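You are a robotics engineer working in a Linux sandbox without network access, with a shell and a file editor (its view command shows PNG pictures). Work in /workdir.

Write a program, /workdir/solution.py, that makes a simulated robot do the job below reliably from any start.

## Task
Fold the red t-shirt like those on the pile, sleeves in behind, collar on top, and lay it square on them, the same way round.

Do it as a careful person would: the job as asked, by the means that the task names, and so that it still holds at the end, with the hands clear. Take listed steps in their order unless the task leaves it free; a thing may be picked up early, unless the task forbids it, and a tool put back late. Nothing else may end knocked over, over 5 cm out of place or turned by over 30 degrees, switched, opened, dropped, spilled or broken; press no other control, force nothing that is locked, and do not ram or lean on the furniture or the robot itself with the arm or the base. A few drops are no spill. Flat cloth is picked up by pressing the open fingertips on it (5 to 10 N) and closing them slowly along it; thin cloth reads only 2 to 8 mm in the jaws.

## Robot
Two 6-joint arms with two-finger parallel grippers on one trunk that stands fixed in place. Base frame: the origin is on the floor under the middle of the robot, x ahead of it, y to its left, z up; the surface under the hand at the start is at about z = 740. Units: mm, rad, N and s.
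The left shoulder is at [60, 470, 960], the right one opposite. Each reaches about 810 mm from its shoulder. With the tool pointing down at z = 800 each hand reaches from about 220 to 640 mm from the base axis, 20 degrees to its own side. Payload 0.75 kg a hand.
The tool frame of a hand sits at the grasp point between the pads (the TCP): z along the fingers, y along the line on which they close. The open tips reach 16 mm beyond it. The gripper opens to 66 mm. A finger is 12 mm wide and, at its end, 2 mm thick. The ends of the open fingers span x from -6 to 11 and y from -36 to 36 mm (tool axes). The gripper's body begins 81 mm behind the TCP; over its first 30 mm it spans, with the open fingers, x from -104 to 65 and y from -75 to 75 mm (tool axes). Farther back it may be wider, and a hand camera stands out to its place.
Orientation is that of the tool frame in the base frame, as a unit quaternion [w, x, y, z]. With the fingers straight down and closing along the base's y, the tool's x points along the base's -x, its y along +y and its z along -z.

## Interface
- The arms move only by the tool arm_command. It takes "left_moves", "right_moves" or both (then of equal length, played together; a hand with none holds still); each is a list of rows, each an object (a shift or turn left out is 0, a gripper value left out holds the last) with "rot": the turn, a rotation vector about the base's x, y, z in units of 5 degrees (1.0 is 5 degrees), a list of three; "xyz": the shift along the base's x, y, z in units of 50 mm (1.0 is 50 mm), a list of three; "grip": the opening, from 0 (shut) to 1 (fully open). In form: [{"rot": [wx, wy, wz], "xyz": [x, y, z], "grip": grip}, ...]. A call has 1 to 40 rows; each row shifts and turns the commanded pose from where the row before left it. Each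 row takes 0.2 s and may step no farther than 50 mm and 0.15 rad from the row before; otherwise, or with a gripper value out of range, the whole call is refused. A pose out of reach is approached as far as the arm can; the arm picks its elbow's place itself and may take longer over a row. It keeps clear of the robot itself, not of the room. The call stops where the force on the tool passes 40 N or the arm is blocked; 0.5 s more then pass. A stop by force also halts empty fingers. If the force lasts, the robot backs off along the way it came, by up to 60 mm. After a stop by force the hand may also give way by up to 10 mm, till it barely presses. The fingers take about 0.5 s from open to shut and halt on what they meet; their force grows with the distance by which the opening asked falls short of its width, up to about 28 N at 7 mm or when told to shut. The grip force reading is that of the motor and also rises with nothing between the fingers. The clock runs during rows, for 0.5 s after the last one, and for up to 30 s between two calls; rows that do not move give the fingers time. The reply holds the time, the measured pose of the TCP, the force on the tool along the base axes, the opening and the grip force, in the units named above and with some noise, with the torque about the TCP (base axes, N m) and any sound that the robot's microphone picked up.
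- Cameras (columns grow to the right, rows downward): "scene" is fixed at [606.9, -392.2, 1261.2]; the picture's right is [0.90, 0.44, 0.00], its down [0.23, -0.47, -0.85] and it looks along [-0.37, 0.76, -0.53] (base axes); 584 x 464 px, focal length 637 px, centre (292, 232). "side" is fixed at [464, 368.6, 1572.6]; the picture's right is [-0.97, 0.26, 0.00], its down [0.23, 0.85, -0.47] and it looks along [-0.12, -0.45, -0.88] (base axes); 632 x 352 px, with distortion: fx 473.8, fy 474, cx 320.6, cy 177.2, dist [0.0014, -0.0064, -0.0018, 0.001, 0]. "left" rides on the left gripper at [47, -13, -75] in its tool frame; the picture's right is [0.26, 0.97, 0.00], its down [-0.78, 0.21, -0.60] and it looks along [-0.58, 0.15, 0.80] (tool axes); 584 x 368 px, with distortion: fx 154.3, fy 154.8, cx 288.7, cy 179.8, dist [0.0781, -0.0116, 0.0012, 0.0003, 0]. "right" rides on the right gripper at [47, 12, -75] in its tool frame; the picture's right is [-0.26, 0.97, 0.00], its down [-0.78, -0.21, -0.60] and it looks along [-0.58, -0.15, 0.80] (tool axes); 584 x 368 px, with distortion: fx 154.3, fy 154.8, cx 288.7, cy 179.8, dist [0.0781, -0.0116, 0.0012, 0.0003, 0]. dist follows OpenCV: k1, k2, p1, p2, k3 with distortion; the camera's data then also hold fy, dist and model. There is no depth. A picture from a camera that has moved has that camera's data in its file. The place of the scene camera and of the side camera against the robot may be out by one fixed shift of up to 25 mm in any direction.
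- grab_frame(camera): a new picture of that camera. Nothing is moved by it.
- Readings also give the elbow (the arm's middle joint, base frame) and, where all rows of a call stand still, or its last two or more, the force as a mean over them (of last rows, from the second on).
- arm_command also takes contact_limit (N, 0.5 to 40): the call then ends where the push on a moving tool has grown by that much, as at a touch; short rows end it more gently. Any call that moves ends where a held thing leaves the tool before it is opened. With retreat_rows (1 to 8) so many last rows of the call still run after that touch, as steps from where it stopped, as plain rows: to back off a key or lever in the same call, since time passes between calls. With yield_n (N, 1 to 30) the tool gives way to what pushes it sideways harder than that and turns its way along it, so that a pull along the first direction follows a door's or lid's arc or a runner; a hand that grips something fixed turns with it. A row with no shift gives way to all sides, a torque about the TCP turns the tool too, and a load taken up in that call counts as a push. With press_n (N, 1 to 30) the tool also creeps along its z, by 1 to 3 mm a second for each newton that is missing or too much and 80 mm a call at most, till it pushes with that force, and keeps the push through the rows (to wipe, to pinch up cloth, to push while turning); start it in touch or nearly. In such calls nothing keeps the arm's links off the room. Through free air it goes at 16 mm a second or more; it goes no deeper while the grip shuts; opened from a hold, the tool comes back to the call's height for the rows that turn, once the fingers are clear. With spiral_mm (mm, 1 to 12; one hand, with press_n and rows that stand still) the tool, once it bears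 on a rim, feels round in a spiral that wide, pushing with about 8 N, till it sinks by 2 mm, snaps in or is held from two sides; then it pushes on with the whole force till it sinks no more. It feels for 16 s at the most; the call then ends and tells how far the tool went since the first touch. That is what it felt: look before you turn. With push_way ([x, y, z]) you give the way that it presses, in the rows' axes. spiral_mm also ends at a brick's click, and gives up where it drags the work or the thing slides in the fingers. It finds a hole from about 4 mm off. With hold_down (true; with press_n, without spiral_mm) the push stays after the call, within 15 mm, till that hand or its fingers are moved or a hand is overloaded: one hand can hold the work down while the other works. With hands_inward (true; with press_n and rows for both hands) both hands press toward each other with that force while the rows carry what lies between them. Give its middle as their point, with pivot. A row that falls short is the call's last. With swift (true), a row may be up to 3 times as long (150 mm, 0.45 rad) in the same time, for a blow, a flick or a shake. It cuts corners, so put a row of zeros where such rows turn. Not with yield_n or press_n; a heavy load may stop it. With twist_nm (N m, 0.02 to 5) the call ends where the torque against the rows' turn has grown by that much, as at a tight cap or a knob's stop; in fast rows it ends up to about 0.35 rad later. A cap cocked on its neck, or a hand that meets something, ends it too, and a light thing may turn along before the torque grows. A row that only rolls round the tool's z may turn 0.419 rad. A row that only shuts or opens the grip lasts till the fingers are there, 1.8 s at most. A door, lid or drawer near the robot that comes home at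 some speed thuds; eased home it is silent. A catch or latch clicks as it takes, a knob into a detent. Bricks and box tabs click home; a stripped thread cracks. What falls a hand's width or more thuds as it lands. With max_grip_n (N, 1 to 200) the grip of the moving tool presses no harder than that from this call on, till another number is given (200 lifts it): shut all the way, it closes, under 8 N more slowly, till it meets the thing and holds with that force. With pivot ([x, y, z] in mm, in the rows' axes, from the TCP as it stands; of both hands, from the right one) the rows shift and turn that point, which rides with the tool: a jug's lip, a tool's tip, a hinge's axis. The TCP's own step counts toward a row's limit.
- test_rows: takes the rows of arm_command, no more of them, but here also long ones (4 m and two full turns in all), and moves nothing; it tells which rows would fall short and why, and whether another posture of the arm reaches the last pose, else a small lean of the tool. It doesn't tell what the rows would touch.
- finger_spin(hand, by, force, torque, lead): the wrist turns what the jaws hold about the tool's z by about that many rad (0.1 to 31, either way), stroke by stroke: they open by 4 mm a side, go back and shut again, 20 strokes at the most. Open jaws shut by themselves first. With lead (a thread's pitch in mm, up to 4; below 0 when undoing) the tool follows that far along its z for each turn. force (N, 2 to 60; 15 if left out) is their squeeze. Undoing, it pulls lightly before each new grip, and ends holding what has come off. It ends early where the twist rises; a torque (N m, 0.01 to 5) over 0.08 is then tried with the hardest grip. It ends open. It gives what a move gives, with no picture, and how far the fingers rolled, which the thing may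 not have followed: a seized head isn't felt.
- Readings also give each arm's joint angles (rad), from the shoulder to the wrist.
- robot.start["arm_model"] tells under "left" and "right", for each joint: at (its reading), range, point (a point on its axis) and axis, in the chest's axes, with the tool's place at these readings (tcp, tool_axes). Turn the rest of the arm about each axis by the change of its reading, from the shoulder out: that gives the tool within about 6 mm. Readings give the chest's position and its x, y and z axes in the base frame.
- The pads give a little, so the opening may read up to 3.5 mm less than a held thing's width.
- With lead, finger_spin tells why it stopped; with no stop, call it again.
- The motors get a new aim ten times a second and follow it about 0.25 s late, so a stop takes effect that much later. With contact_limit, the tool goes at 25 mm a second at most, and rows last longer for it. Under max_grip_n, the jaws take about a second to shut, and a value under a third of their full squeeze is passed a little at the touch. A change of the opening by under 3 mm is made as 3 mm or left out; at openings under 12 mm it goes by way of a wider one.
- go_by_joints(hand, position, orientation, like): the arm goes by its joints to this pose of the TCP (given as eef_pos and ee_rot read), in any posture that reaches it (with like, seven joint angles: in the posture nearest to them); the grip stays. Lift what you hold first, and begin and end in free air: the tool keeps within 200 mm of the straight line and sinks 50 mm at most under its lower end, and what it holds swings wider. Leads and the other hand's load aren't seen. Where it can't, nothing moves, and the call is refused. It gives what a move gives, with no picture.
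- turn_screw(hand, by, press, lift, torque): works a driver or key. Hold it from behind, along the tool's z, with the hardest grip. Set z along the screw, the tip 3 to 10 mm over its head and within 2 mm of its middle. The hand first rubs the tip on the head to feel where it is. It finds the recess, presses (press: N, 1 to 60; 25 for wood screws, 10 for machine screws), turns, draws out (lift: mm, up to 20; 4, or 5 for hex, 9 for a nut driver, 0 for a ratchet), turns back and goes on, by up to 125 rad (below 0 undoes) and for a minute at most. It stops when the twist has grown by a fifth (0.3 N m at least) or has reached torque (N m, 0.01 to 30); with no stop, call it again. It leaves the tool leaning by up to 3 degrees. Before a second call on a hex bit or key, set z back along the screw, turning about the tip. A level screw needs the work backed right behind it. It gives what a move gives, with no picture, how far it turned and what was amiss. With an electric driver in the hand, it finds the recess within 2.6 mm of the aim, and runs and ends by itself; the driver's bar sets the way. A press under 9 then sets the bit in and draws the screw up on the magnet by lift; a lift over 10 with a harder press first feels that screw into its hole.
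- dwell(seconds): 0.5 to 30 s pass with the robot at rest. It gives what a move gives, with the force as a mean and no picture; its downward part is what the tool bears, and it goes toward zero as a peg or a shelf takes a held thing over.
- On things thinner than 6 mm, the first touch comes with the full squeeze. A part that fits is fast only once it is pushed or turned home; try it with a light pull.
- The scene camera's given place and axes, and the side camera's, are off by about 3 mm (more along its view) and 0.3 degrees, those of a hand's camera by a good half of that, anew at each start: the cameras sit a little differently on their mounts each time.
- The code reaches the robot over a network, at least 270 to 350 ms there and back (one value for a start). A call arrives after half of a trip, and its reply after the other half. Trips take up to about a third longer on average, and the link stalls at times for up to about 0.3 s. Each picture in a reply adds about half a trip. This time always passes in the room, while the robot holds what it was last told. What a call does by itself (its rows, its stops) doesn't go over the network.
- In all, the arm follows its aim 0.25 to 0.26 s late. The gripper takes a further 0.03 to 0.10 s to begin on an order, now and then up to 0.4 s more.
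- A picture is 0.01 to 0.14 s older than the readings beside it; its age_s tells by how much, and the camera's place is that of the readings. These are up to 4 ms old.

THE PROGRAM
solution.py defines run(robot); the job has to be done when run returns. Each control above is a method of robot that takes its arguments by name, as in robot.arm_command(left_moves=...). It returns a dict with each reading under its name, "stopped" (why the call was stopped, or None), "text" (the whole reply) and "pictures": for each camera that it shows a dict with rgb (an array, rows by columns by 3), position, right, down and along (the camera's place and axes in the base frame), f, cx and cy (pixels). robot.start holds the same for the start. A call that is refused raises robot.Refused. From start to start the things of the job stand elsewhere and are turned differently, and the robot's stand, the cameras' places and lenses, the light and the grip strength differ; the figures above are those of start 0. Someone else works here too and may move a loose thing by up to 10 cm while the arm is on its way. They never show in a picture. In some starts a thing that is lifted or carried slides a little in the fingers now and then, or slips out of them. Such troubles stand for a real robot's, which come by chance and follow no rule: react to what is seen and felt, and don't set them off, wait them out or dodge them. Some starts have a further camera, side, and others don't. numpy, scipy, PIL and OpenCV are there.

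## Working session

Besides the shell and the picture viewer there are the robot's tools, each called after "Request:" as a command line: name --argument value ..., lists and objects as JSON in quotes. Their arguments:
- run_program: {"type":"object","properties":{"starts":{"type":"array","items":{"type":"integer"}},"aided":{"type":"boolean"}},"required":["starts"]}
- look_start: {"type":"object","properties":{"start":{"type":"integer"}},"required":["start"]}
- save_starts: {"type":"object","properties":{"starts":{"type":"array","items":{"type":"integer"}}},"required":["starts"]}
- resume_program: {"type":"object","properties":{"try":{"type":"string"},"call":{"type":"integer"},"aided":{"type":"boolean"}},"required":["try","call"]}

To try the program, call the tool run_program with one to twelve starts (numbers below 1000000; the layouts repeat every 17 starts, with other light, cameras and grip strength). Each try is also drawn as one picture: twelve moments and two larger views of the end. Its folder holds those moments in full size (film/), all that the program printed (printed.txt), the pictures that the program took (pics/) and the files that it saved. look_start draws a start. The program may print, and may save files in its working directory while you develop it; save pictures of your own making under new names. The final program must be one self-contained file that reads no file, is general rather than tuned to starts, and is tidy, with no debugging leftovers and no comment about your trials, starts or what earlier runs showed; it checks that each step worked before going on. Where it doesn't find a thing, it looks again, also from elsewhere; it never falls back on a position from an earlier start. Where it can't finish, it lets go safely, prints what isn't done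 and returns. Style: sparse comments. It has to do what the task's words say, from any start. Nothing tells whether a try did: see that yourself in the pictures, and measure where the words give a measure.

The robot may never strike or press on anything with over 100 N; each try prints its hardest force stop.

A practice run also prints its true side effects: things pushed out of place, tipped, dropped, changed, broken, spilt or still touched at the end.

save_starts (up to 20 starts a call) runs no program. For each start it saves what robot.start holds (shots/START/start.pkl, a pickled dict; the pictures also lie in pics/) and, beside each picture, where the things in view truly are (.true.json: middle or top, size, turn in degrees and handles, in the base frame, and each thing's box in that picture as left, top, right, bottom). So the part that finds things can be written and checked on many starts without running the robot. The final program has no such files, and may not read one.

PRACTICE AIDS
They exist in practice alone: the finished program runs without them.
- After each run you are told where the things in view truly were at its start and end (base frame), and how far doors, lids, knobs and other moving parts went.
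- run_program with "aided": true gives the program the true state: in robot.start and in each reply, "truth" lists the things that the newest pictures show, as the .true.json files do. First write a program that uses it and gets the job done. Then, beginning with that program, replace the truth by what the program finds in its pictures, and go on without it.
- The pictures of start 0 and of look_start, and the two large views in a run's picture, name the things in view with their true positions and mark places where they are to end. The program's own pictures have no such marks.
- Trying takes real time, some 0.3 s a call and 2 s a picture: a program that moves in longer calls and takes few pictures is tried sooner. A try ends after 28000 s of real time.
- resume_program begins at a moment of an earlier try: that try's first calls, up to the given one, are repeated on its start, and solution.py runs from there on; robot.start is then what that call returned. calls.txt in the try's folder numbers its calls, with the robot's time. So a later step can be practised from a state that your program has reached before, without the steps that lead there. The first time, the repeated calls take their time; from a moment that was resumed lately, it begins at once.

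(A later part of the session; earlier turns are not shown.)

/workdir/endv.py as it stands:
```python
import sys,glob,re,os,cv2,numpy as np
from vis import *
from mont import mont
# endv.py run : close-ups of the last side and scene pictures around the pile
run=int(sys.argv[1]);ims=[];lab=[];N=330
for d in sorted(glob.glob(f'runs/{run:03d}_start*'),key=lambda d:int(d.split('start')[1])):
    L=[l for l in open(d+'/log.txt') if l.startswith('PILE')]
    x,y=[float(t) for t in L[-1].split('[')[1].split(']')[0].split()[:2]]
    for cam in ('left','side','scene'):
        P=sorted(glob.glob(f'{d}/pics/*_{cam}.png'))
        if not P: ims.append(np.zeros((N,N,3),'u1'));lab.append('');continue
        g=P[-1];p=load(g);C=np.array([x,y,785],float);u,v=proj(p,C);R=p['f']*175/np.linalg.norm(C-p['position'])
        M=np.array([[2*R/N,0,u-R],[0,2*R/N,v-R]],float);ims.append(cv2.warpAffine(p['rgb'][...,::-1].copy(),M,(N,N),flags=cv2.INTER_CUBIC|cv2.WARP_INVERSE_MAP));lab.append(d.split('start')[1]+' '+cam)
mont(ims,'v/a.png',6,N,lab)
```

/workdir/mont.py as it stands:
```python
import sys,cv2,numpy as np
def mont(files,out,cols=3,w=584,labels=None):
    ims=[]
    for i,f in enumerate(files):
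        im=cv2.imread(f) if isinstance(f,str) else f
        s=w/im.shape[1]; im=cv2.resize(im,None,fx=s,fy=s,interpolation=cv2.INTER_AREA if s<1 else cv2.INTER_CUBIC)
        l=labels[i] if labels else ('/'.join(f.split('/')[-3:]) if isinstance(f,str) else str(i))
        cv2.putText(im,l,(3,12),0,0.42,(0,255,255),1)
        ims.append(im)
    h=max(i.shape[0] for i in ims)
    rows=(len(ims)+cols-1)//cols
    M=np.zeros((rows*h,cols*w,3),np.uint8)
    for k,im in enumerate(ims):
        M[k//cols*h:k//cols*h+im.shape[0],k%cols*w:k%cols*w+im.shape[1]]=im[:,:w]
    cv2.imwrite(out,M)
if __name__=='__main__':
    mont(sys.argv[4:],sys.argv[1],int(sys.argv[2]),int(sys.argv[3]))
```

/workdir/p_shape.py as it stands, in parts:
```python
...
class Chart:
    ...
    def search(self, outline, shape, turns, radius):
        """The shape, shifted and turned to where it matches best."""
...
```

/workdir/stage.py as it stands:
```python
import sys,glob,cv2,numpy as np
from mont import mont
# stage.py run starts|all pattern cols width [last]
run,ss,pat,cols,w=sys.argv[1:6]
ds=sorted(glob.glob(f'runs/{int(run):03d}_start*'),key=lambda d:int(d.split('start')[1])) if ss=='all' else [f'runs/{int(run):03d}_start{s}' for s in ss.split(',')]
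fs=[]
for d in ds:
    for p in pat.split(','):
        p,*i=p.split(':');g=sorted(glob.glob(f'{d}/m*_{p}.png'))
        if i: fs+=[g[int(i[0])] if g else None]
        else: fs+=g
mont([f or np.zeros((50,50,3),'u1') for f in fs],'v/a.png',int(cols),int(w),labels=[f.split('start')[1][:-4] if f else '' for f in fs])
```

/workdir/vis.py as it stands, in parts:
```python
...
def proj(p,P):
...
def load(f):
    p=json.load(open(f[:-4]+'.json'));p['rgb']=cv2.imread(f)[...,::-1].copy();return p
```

```bash
cd /workdir && python3 oc.py 18 2>&1 | head -90; python3 stage.py 18 all f3:-1,end:0 6 300
```

```text
== 0 over1:55
   f2   hem   36 -24 slv   33 -36 near  100  -96 =196 far  111  -87 =198
   f3   hem   90   4 slv   40  23 near   71  -65 =136 far  123  -88 =211 | u near 21 35 far 234 258 hem 178 176 neck 247,-29 top 51 zmin 1
   end  hem   29 -15 slv   29  38 near   71  -76 =147 far  131  -91 =222 | u near -116 -88 far 87 116 hem 107 108 neck 105,-33 top 81 zmin 34 pile [0. 0. 0.] [11.4  2.  13.7 -6.6] stray 0.0
== 1 over1:45
   f2   hem   30 -26 slv   46 -26 near   94  -98 =192 far  110  -90 =200
   f3   hem   67 -43 slv   46   9 near  112  -86 =198 far  116  -98 =214 | u near 22 11 far 238 248 hem 227 221 neck 253,7 top 40 zmin 4
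   end  hem   24  14 slv   25  -9 near   75  -26 =101 far   89 -120 =209 | u near -142 -138 far 82 104 hem 79 127 neck 102,-16 top 83 zmin 44 pile [0. 0. 0.] [-3.2 -0.8 32.7 -4.1] stray 0.0
   end2 hem   24  15 slv   21 -11 near   74  -32 =106 far   88 -127 =215 | u near -125 -107 far 100 108 hem 87 130 neck 117,-13 top 98 zmin 33 pile [0. 0. 0.] [ 5.  -1.2 14.9 -6.3] stray 0.0
== 2 scoop:(50,20),endu:-105
   f2   hem    9 -15 slv   45 -50 near   86  -92 =178 far  100  -89 =189
   f3   hem   12 -32 slv   40 -42 near   89  -77 =166 far  106 -106 =212 | u near 16 8 far 245 248 hem 229 210 neck 255,5 top 39 zmin 9
   end  hem  -20 -13 slv   22 -54 near   83  -83 =166 far   81 -122 =203 | u near -135 -143 far 94 82 hem 71 51 neck 91,-13 top 79 zmin 33 pile [0. 0. 0.] [-5.6 -3.3 26.8  4.1] stray 0.0
   end2 hem  -21 -12 slv   27 -52 near   88  -79 =167 far   86 -124 =210 | u near -115 -134 far 112 96 hem 87 66 neck 114,-15 top 74 zmin 43 pile [0. 0. 0.] [ 4.5 -0.8  9.9  0.6] stray 0.0
== 3 scoop:(50,44),endu:-85
   f2   hem   19 -13 slv   51 -48 near   86  -84 =170 far  101  -85 =186
   f3   hem   36 -37 slv   52 -28 near   95  -88 =183 far  113 -103 =216 | u near 8 -2 far 239 249 hem 216 202 neck 257,3 top 37 zmin 3
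   end  hem  -10 -52 slv   35 -48 near   73  -70 =143 far   88 -118 =206 | u near -135 -120 far 99 108 hem 62 62 neck 111,-25 top 93 zmin 41 pile [0. 0. 0.] [-1.7 -3.3 15.7  3.3] stray 0.0
== 4 over1:55
   f2   hem   10  -8 slv   15 -81 near   87  -84 =171 far   80  -99 =179
   f3   hem   -1   1 slv   27 -59 near   69  -57 =126 far   93 -101 =194 | u near 26 0 far 231 228 hem 224 201 neck 251,-20 top 55 zmin 2
   end  hem  -30  -7 slv   12 -70 near   49  -82 =131 far   47 -120 =167 | u near -100 -85 far 132 100 hem 118 103 neck 123,-22 top 87 zmin 44 pile [0. 0. 0.] [12.7 -1.9 -4.7 -8.3] stray 0.0
== 7 hang:25
   f2   hem   26 -30 slv   45 -56 near   94  -88 =182 far  104  -88 =192
   f3   hem   51 -37 slv   48 -25 near  100  -83 =183 far  114 -105 =219 | u near 3 -3 far 224 235 hem 219 214 neck 242,-6 top 34 zmin 5
   end  hem   27  -9 slv   36 -27 near   79  -80 =159 far   88 -107 =195 | u near -92 -127 far 104 100 hem 105 84 neck 100,-25 top 92 zmin 47 pile [0. 0. 0.] [ 1.5 -2.6  2.4 -4.8] stray 0.0
== 8 
   f2   hem   29 -31 slv   34 -63 near   94  -98 =192 far   97  -99 =196
   f3   hem   75   6 slv   22 -26 near   93  -78 =171 far  109 -106 =215 | u near -3 4 far 235 237 hem 208 203 neck 244,3 top 44 zmin 1
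   end  hem   21 -13 slv    4 -47 near   85  -79 =164 far   86 -125 =211 | u near -121 -132 far 111 95 hem 89 69 neck 109,-29 top 87 zmin 39 pile [0. 0. 0.] [ 2.9 -2.9 19.4  7.1] stray 0.0
== 10 over1:45
   f2   hem   21 -20 slv   52 -51 near   95  -96 =191 far  107  -82 =189
   f3   hem   18 -26 slv   54 -26 near   87  -93 =180 far  118 -103 =221 | u near 16 11 far 228 241 hem 220 216 neck 249,-3 top 37 zmin 5
   end  hem  -12 -28 slv   38 -42 near   78  -80 =158 far   94 -110 =204 | u near -134 -125 far 75 88 hem 64 65 neck 88,-11 top 94 zmin 46 pile [0. 0. 0.] [-6.4 -2.9 21.9 -0.6] stray 0.0
== 13 
   f2   hem    6 -21 slv   40 -61 near   82  -95 =177 far   97  -82 =179
   f3   hem    2 -35 slv   22 -51 near   88  -74 =162 far   94 -109 =203 | u near 11 2 far 235 238 hem 219 215 neck 238,-1 top 41 zmin 10
   end  hem    6 -14 slv   29 -39 near   81  -80 =161 far  104  -98 =202 | u near -132 -126 far 87 99 hem 76 74 neck 90,7 top 83 zmin 42 pile [0. 0. 0.] [-4.6 -3.1 24.3 -7.9] stray 0.0
   end2 hem    4 -15 slv   29 -43 near   80  -82 =162 far  102 -104 =206 | u near -115 -110 far 107 116 hem 93 91 neck 98,2 top 81 zmin 43 pile [0. 0. 0.] [-1.4 -2.9  7.1 -6.9] stray 0.0
== 14 over1:45
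   f2   hem   15 -10 slv   48 -42 near   85  -89 =174 far  112  -92 =204
   f3   hem   40   4 slv   48 -19 near   95  -86 =181 far  120 -104 =224 | u near 2 10 far 228 242 hem 214 209 neck 249,-7 top 38 zmin 1
   end  hem   15  -6 slv   24 -24 near   75  -88 =163 far   83 -111 =194 | u near -111 -141 far 99 94 hem 82 55 neck 93,-32 top 90 zmin 45 pile [0. 0. 0.] [-5.1 -4.5  8.5  1.7] stray 0.0
== 15 
   f2   hem   29 -12 slv   30 -47 near   92  -97 =189 far   92  -88 =180
   f3   hem   39  -4 slv   38 -12 near   93  -83 =176 far  102  -79 =181 | u near 11 12 far 242 256 hem 222 218 neck 252,1 top 38 zmin 5
   end  hem   14  -1 slv   31 -40 near   75 -109 =184 far   88  -90 =178 | u near -147 -131 far 74 94 hem 60 55 neck 86,-8 top 75 zmin 37 pile [0. 0. 0.] [-5.2 -3.6 33.5 -5. ] stray 0.0
   end2 hem   14  -2 slv   33 -40 near   76 -103 =179 far   92  -94 =186 | u near -128 -120 far 91 118 hem 70 62 neck 110,-10 top 84 zmin 48 pile [0. 0. 0.] [-2.9 -2.9 19.7 -3.8] stray 0.0
== 16 over1:45
   f2   hem   25 -26 slv   33 -37 near   91  -97 =188 far  103 -103 =206
   f3   hem    9 -39 slv   -2 -18 near   80  -95 =175 far  112 -123 =235 | u near 21 8 far 227 223 hem 206 220 neck 241,-9 top 52 zmin 2
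   end  hem   -3 -39 slv  -25  60 near   60  -80 =140 far   84 -121 =205 | u near -92 -132 far 135 75 hem 125 72 neck 81,-43 top 92 zmin 35 pile [0. 0. 0.] [ 2.6 -3.   5.8  1.5] stray 0.0
```

View /workdir/v/a.png

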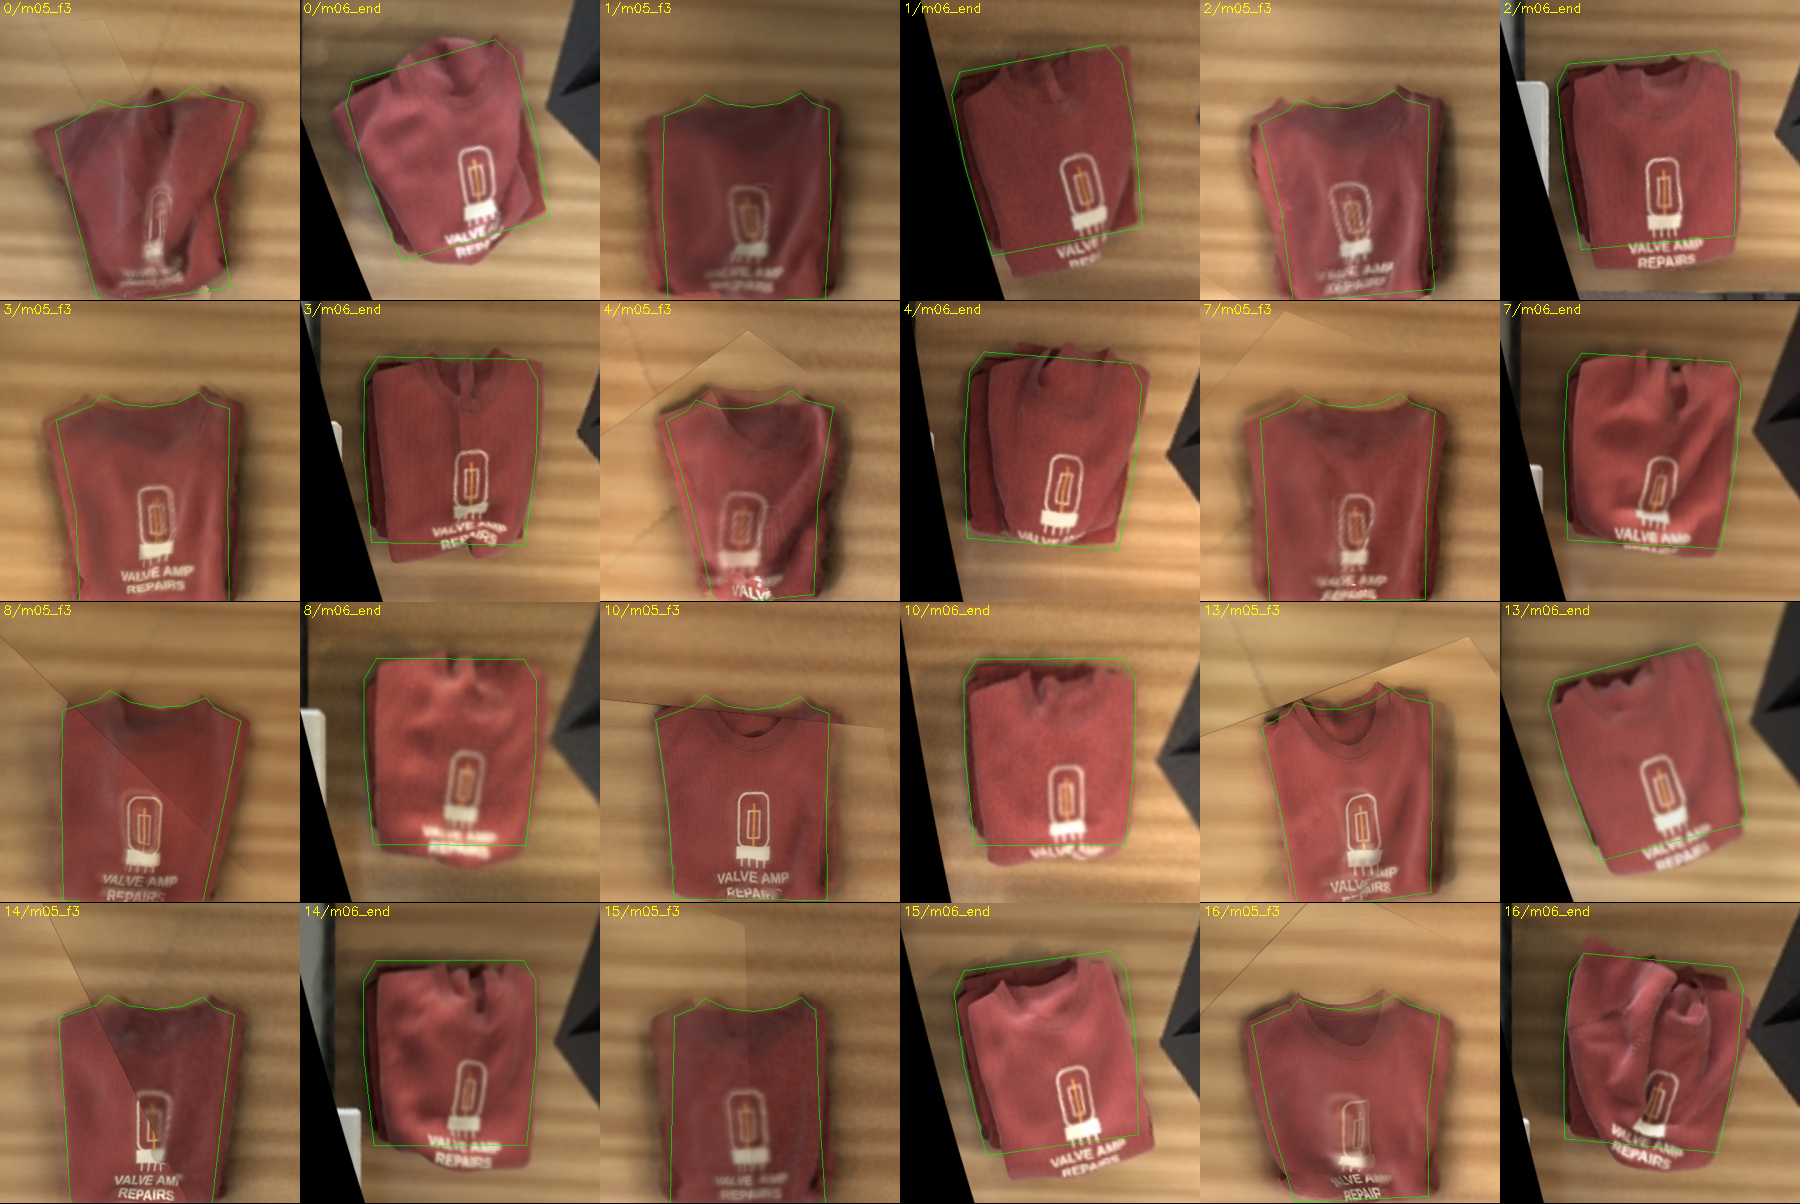

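```bash
cd /workdir && cat > hang.py <<'E'
import sys,glob,re,os,cv2,numpy as np
from vis import *
from mont import mont
# hang.py run starts : pictures taken during the carry
run=int(sys.argv[1]);ims=[];lab=[];N=int(sys.argv[4]) if len(sys.argv)>4 else 300;K=[int(k) for k in sys.argv[3].split(',')]
for d in sorted(glob.glob(f'runs/{run:03d}_start*'),key=lambda d:int(d.split('start')[1])):
    s=d.split('start')[1]
    if sys.argv[2]!='all' and s not in sys.argv[2].split(','): continue
    L=[l for l in open(d+'/log.txt') if l.startswith('  lay_on')]
    calls=[l.split() for l in open(d+'/calls.txt') if l[0].isdigit()]
    P=sorted(glob.glob(f'{d}/pics/*.png'));P=[p for p in P if not os.path.basename(p).startswith('000')]
    G=[float(c[1]) for c in calls if c[3]=='grab_frame']
    for k in K:
        l=L[k];t=float(re.search(r't=(\S+)',l)[1]);C=np.array(re.search(r'l \[(.*?)\]',l)[1].split(),float)
        C=C-[0,0,110] if C[2]>900 else C+[100,0,-20]
        idx=[i for i,g in enumerate(G) if g>t][:3 if k==0 else 2]
        for i in idx:
            p=load(P[i]);u,v=proj(p,C);R=p['f']*190/np.linalg.norm(C-p['position'])
            M=np.array([[2*R/N,0,u-R],[0,2*R/N,v-R]],float);ims.append(cv2.warpAffine(p['rgb'][...,::-1].copy(),M,(N,N),flags=cv2.INTER_CUBIC|cv2.WARP_INVERSE_MAP));lab.append(f'{s} {k} '+os.path.basename(P[i]))
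mont(ims,'v/a.png',6,N,lab)
E
python3 hang.py 18 all 0 310
```

```text
(no output)
```

View /workdir/v/a.png

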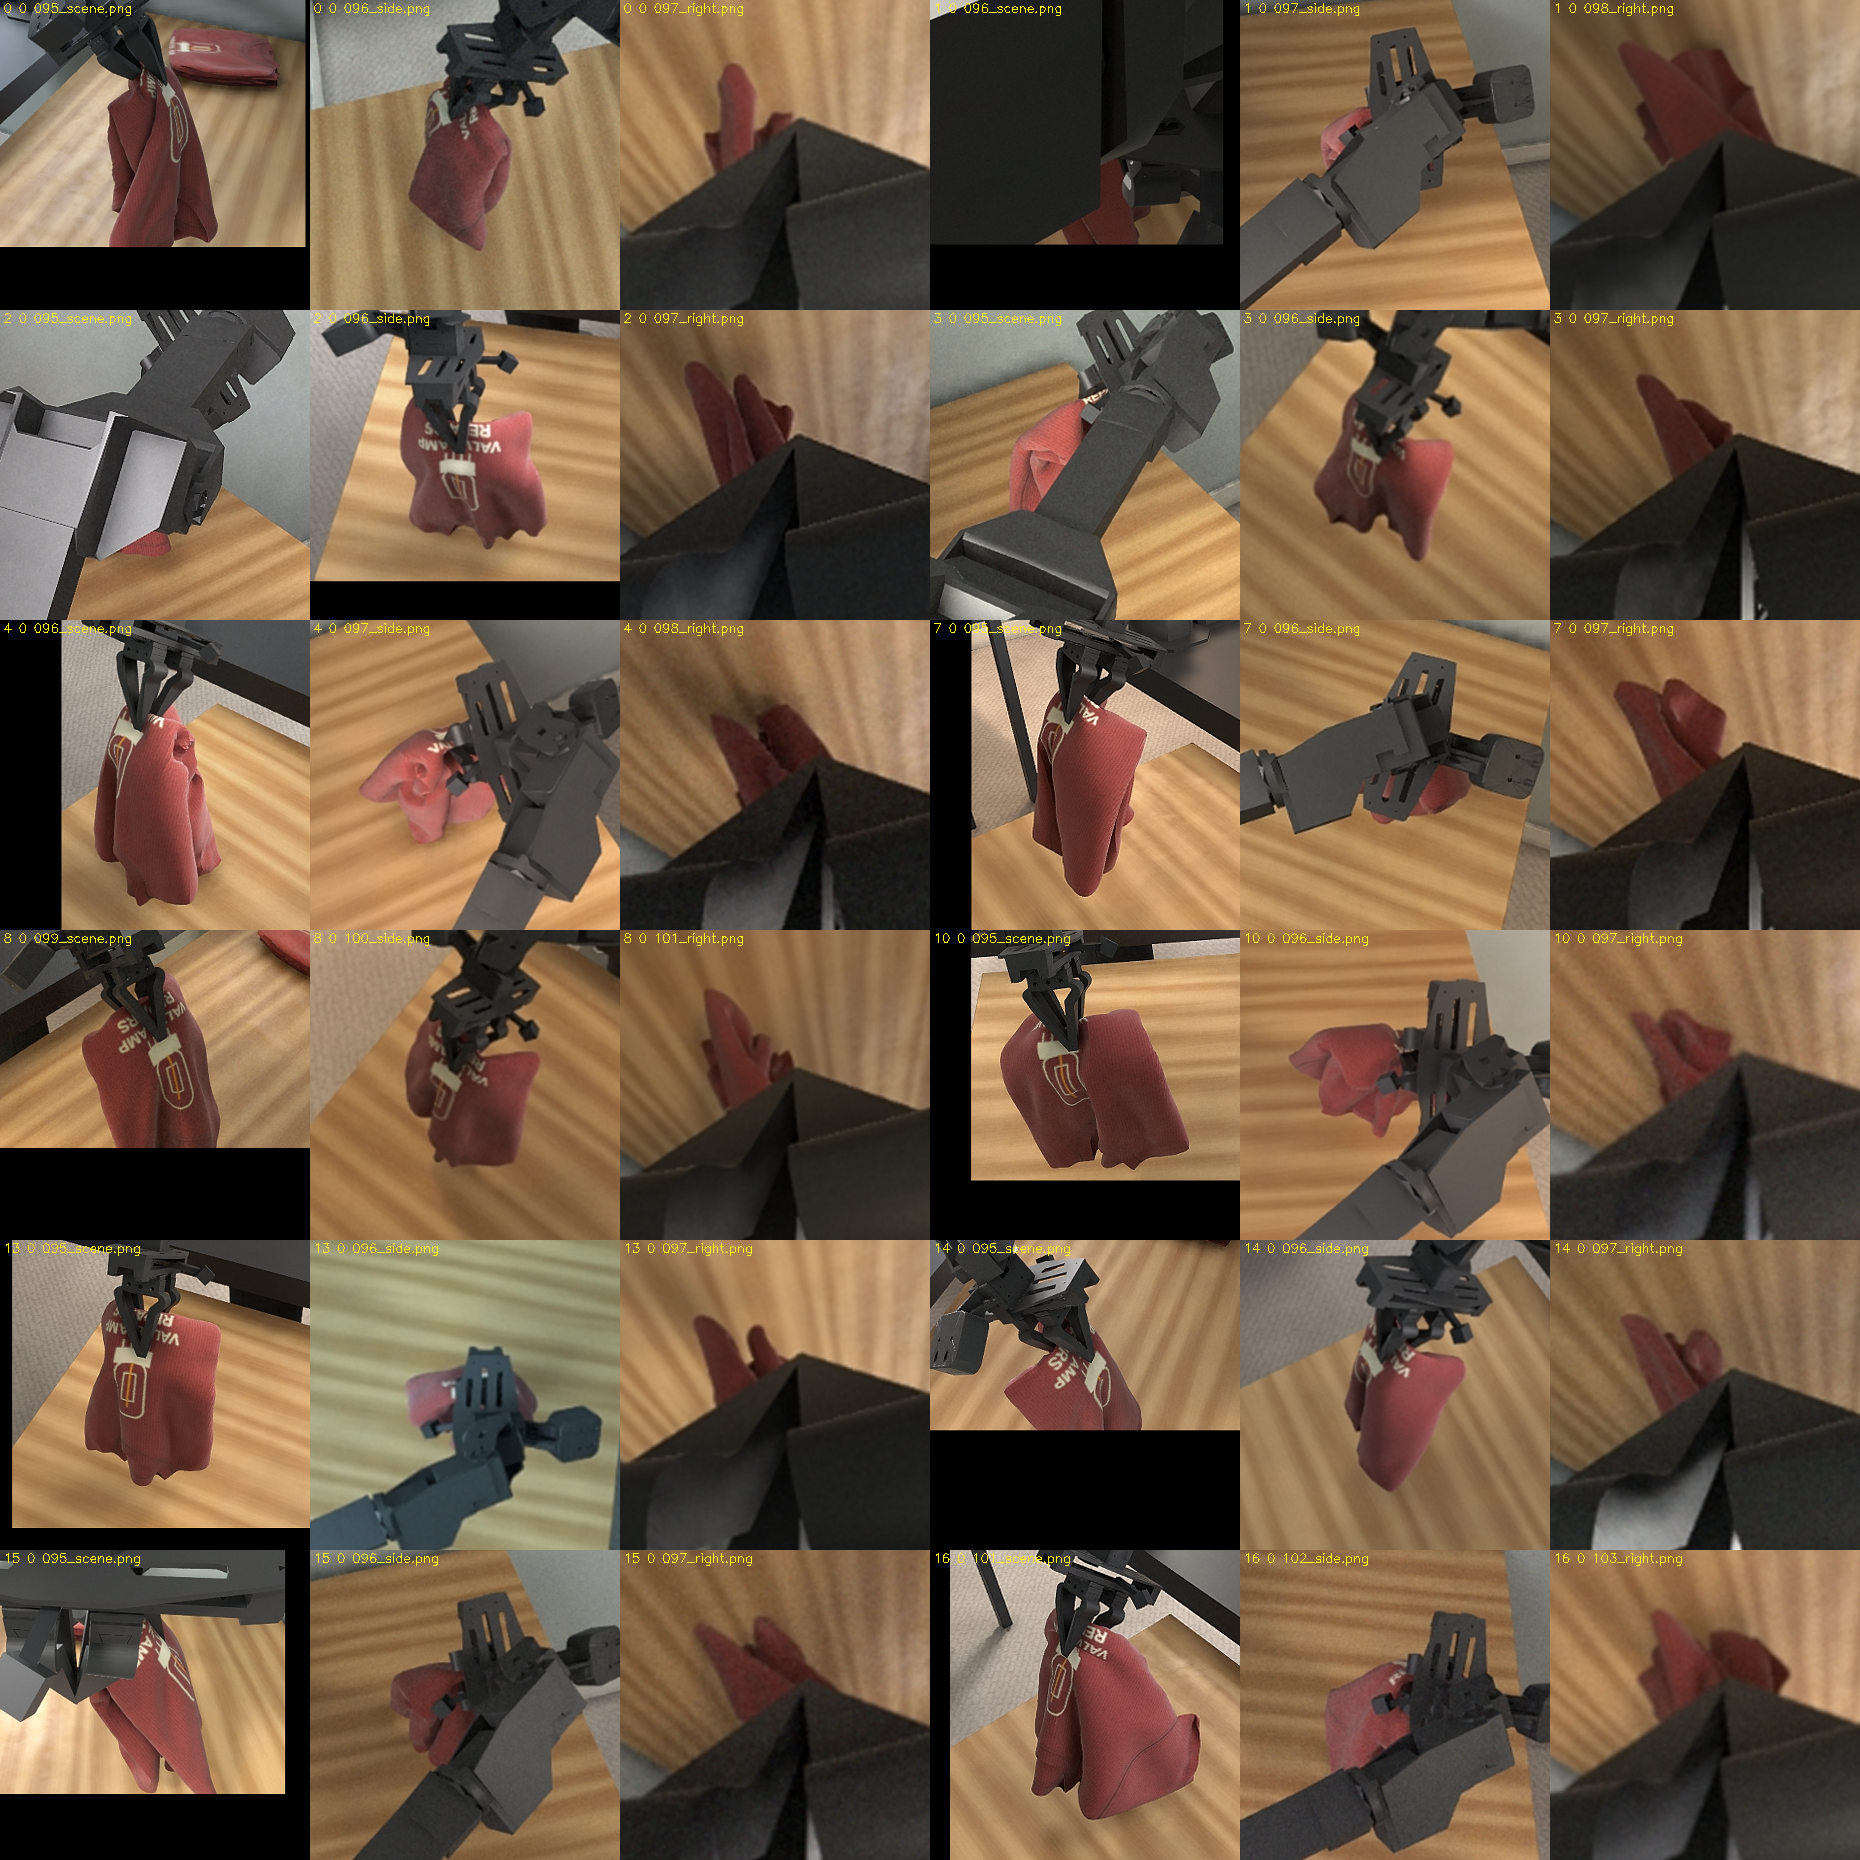

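```bash
cd /workdir && python3 endv.py 18; grep -h "scoop" runs/018*/log.txt | awk 'NR%3==2' | cut -c30-120; ls -d runs/018*
```

```text
156  | l [373.9   7.6 778.6] e[-8.6 -3.9 -0.7] Fz 5.9 w 66.0 0.1
020  | l [370.1   2.6 785.7] e[-2.  -1.   6.4] Fz 2.8 w 66.0 0.1
291  | l [381.4  10.  775.5] e[-3.  -2.  -3.8] Fz 5.1 w 65.7 0.0
126  | l [367.9   6.5 780.6] e[-9.4 -3.9  1.3] Fz 8.2 w 65.9 0.0
342  | l [369.3   7.3 775.7] e[-8.2 -4.3 -3.6] Fz 3.9 w 65.9 0.1
098  | l [370.8   7.5 776.4] e[-6.8 -2.3 -2.9] Fz 4.8 w 66.0 0.0
387  | l [363.3   4.6 774. ] e[-6.6 -4.3 -5.3] Fz 10.1 w 65.9 0.1
144  | l [334.6   5.4 781.6] e[0.4 1.1 2.3] Fz 2.1 w 66.1 0.0
'endu': -85} cams ['scene', 'right', 'left', 'side']
170  | l [386.8   9.8 779.5] e[ 0.5 -1.3  0.2] Fz 1.3 w 6.1 26.8
406  | l [383.4  -2.9 775.9] e[ 3.  -0.5 -3.4] Fz 1.9 w 6.5 26.8
290  | l [389.8  11.7 776. ] e[ 6.4  3.6 -3.3] Fz 1.4 w 4.7 33.3
535  | l [373.6   3.1 776. ] e[ 3.7  1.4 -3.3] Fz 0.8 w 4.3 20.3
runs/018_start0
runs/018_start1
runs/018_start10
runs/018_start13
runs/018_start14
runs/018_start15
runs/018_start16
runs/018_start2
runs/018_start3
runs/018_start4
runs/018_start7
runs/018_start8
```

View /workdir/v/a.png

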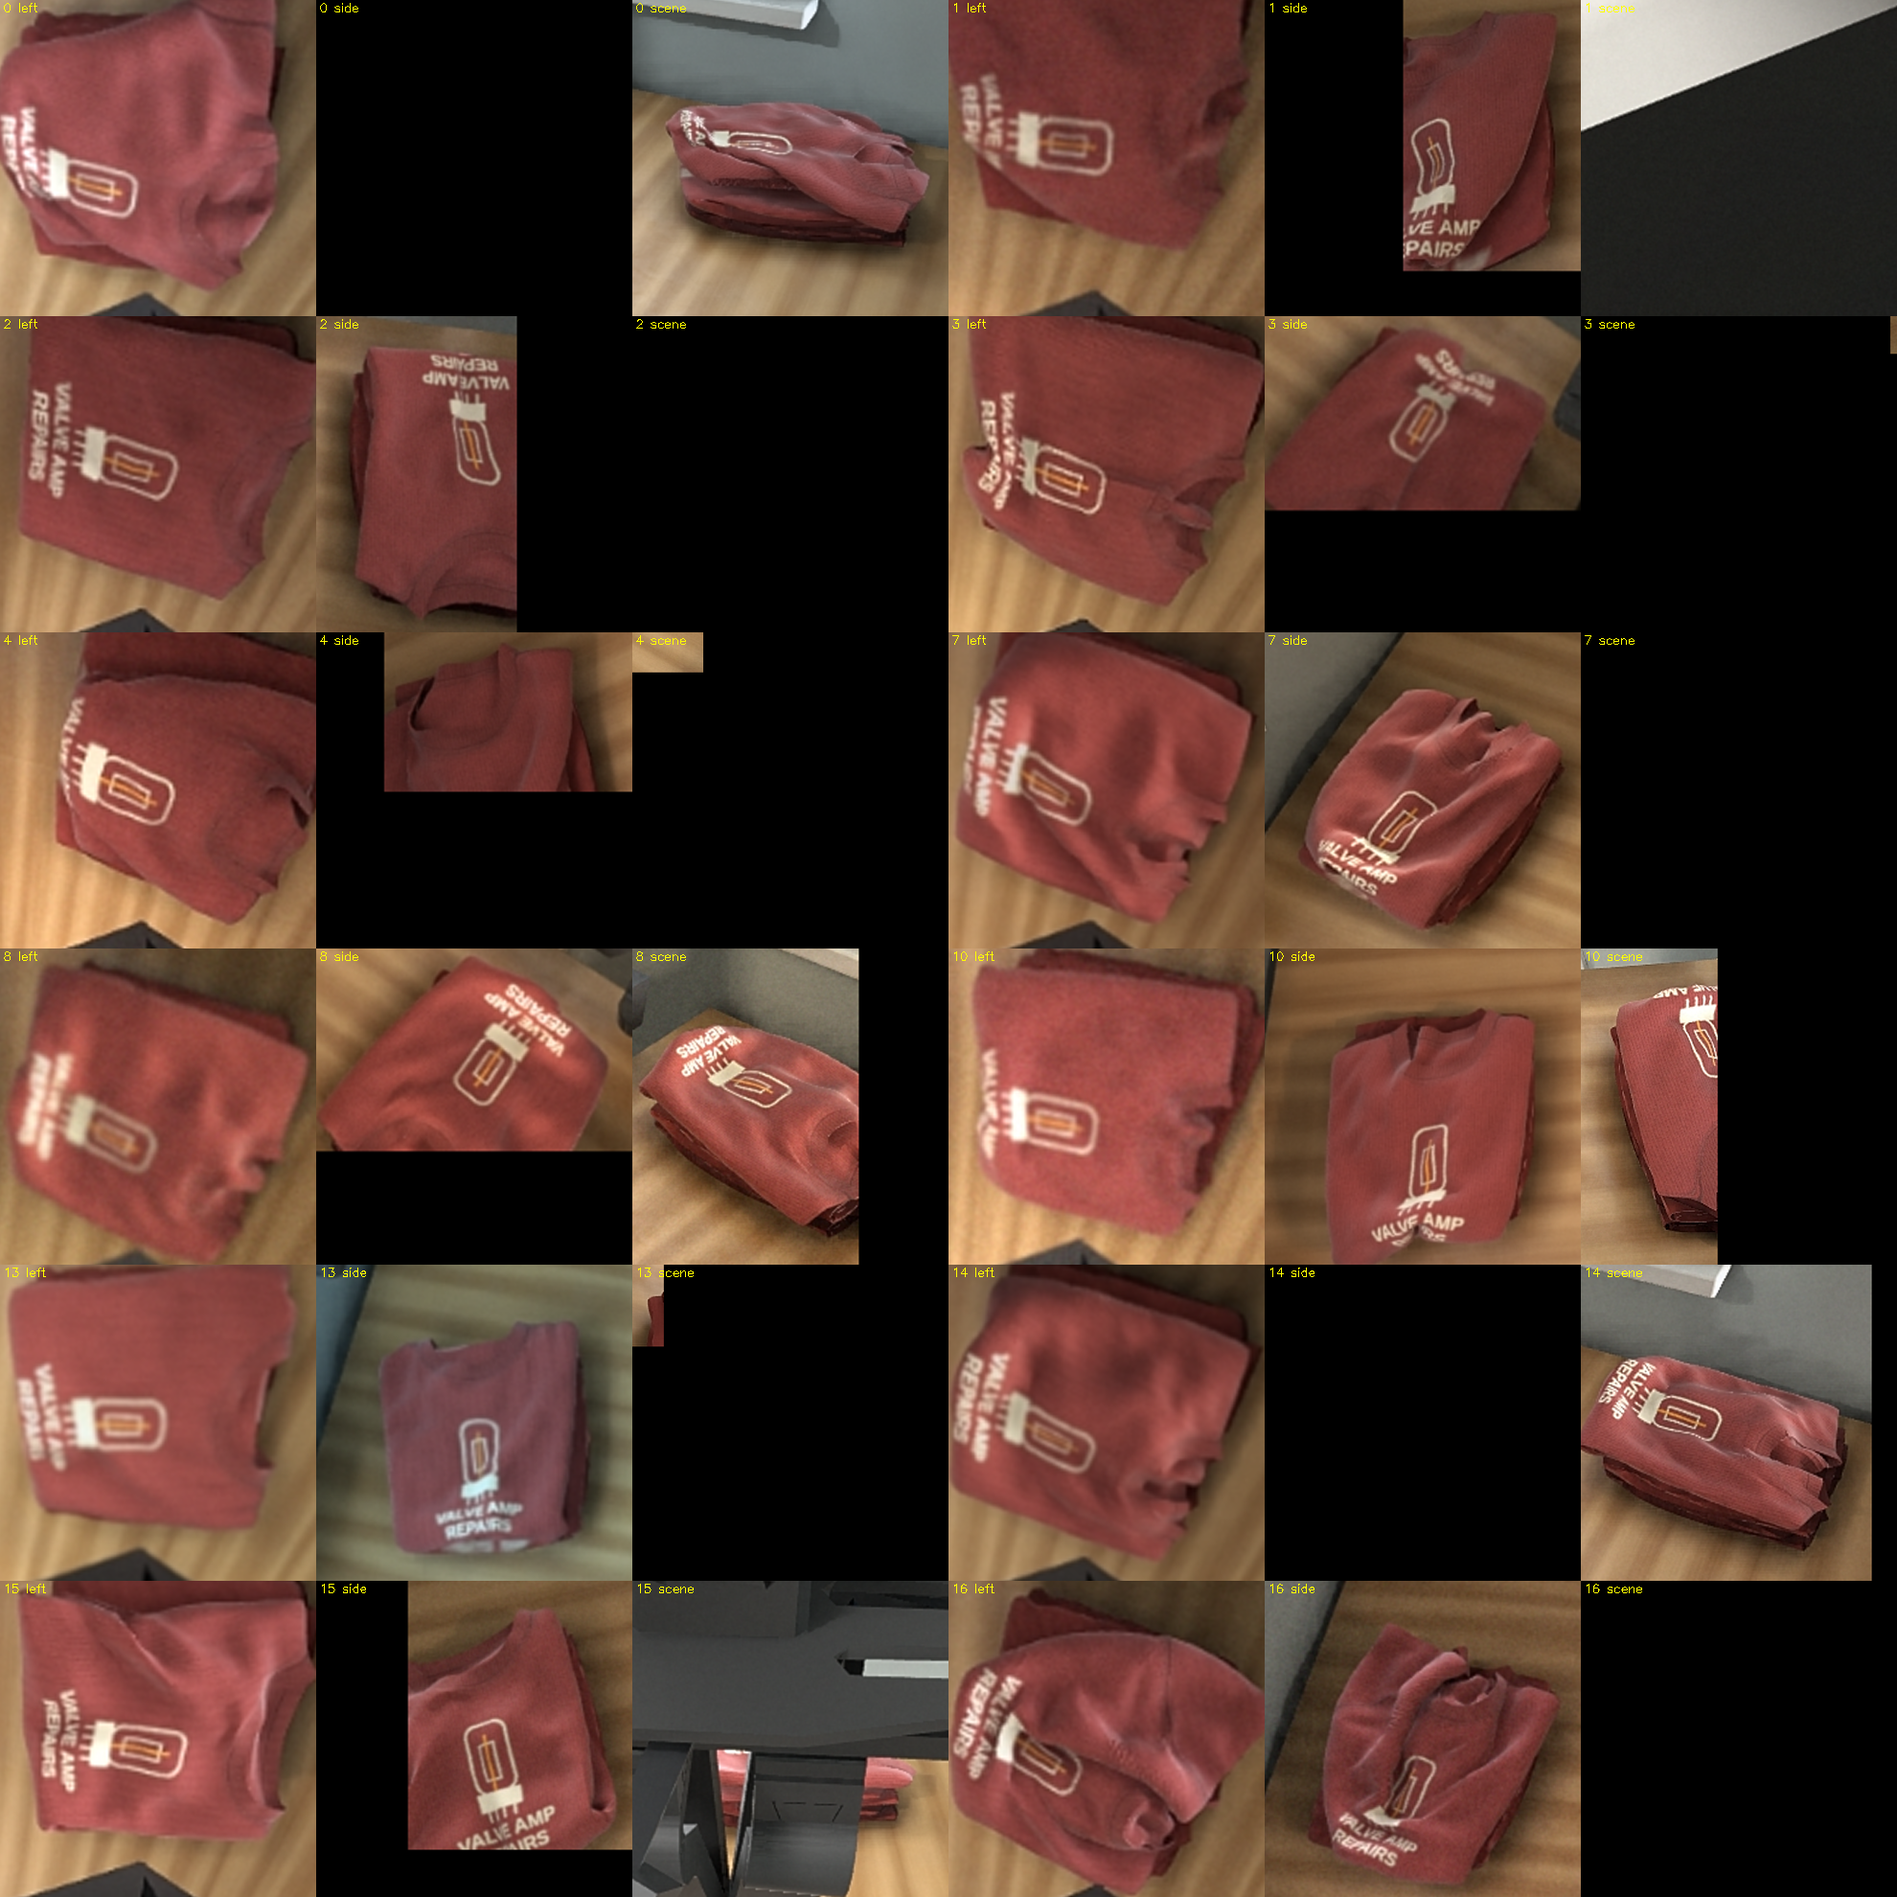

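```bash
cd /workdir; ls; cat mk.sh; wc -l p_*.py var.py; cat p_dbg.py var.py
```

```text
__pycache__
base.py
cal0.py
common.py
crop.py
dry.py
e1.py
e2.py
e3.py
e4.py
e5.py
endv.py
er.py
hang.py
kin.py
log.txt
mk.sh
mont.py
oc.py
old_arms_012.py
old_job_009.py
old_job_010.py
old_job_012.py
old_job_017.py
p_arms.py
p_dbg.py
p_eyes.py
p_head.py
p_job.py
p_seg.py
p_shape.py
p_view.py
pics
pk
plate.py
res.py
runs
seg0.py
sh.py
shots
side.py
sol_013.py
sol_017.py
solution.py
st0.py
stage.py
start0
t_cal.py
t_cal2.py
t_cal3.py
t_cal4.py
t_cal5.py
t_fold.py
t_foot.py
t_per.py
t_pile.py
t_seg.py
tops.py
tr.py
v
var.py
vis.py
wd.py
#!/bin/bash
cat p_head.py p_seg.py p_view.py p_shape.py p_eyes.py p_arms.py p_dbg.py var.py p_job.py > solution.py
python3 -m py_compile solution.py
  147 p_arms.py
   49 p_dbg.py
   98 p_eyes.py
   34 p_head.py
  338 p_job.py
   42 p_seg.py
   83 p_shape.py
  115 p_view.py
    7 var.py
  913 total
import time,sys
np.set_printoptions(suppress=True,precision=1,linewidth=220)
def LOG(*a):
    with open('log.txt','a') as f: print(*a,file=f)
T=dict(w1=(88,97),w2=(85,94),half=31,cut=240,xdz=-6,xroll=0,xtaut=3,xop=58.,xspeed=240,pstep=7,scoop=(50,32),hang=42,endu=-95,endv=0,cspeed=220,lspeed=180,endz=24,pats=(-70,0,60),nudge=None,back1=150,over1=20,over2=0)
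T0=time.time()
STARTX={452:0,339:1,375:2,387:3,386:5,404:7,349:8,382:9,446:11,422:12,354:13,447:14,352:15,431:16}
def startno(robot):
    x,y,z=robot.start['left_eef_pos']
    if int(x)==364: return 4 if y<300 else 6
    if int(x)==452 and y<350: return 10
    return STARTX.get(int(x),-1)
def trace_start(robot):
    n=startno(robot);T.update(VAR.get(n,{}));LOG('LAYOUT',n,VAR.get(n,{}),'cams',list(robot.start['pictures']))
def trace_move(A,paths):
    r=A.reply;f=sys._getframe(2)
    while f.f_code.co_name in('move','play','travel','carry'): f=f.f_back
    s=f"  {f.f_code.co_name:12s} t={r['clock']} real={time.time()-T0:.0f} {r.get('stopped') or ''}"
    for h in paths:
        q=A.read(h,A.aim[h][3]);s+=f" | {h[0]} {q[:3]} e{(q-A.aim[h])[:3]} Fz {r[h+'_ft_force'][2]} w {r[h+'_gripper_width']} {r[h+'_finger_force']}"
    x=r.get('text','').split('chest axes')[-1].split('\n',1)[1:]
    LOG(s,*[t.replace('\n',' ')[:300] for t in x if t.strip() and not r.get('stopped')])
def trace_snap(J,cams=('side','scene')):
    for c in cams:
        r=J.robot.grab_frame(camera=c if c in J.robot.start['pictures'] else 'scene')
    for t in r.get('truth') or []:
        LOG('  TRUTH',{k:v for k,v in t.items() if k not in('box','size','tilt','foot_top_z')})
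_vi=View.__init__
def _vinit(s,c,p,m=None): _vi(s,c,p,m);s.rgb=np.asarray(p['rgb'])[...,::-1].copy()
View.__init__=_vinit
NP=[0]
def merged(views,polys,c,z,name,r=300,s=1.):
    if views[0] is None: return
    X,Y=np.meshgrid(np.arange(c[0]+r,c[0]-r,-s),np.arange(c[1]+r,c[1]-r,-s),indexing='ij');P=np.dstack([X,Y]).astype(float);acc=0;w=1e-9
    for v in views:
        k=v.sample(cv2.erode(cv2.dilate(v.cloth|v.bare,disc(5)),disc(7)),P,z)+1e-4*v.sample(np.ones_like(v.cloth),P,z)
        k=(k*(abs(v.origin[2]-z)/np.linalg.norm(np.dstack([P,0*X+z])-v.origin,axis=2))**12*(1 if v.camera in HANDS else .3))[...,None];acc=acc+k*v.sample(v.rgb,P,z);w=w+k
    im=(acc/w).astype('u1')
    for p in polys: cv2.polylines(im,[np.c_[(c[1]+r-p[:,1])/s,(c[0]+r-p[:,0])/s].astype('i4')],True,(0,255,0))
    cv2.imwrite(f'm{NP[0]:02d}_{name}.png',im);NP[0]+=1
def trace_shirt(J,tag,*q):
    if J.folds==3: merged(sys._getframe(1).f_locals['views'],[shirt_outline(J.shirt,3)],shirt_outline(J.shirt,3).mean(0),765,'f3',180,.75)
    else: merged(sys._getframe(1).f_locals['views'],[shirt_outline(J.shirt,J.folds)],J.shirt,745,f'f{J.folds}',300,1.25)
    LOG('SHIRT',tag,J.folds,J.shirt,np.round(q,2).tolist(),'','table',J.eyes.table);trace_snap(J,('side',))
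def trace_pile(J,pile,*q): LOG('PILE',pile,np.round(q,2).tolist())
def trace_end(J,V,over):
    merged(V[:1],[pile_outline(J.eyes.pile)],J.eyes.pile,797,'end',180,.75);LOG('  trace_end over',over,'stray',J.eyes.stray(V));trace_snap(J,('side',))





VAR={0:dict(over1=55),4:dict(over1=55),1:dict(over1=45),2:dict(scoop=(50,20),endu=-105),3:dict(scoop=(50,44),endu=-85),
     8:dict(),7:dict(hang=25),10:dict(over1=45),13:dict(),14:dict(over1=45),15:dict(),16:dict(over1=45)}
```

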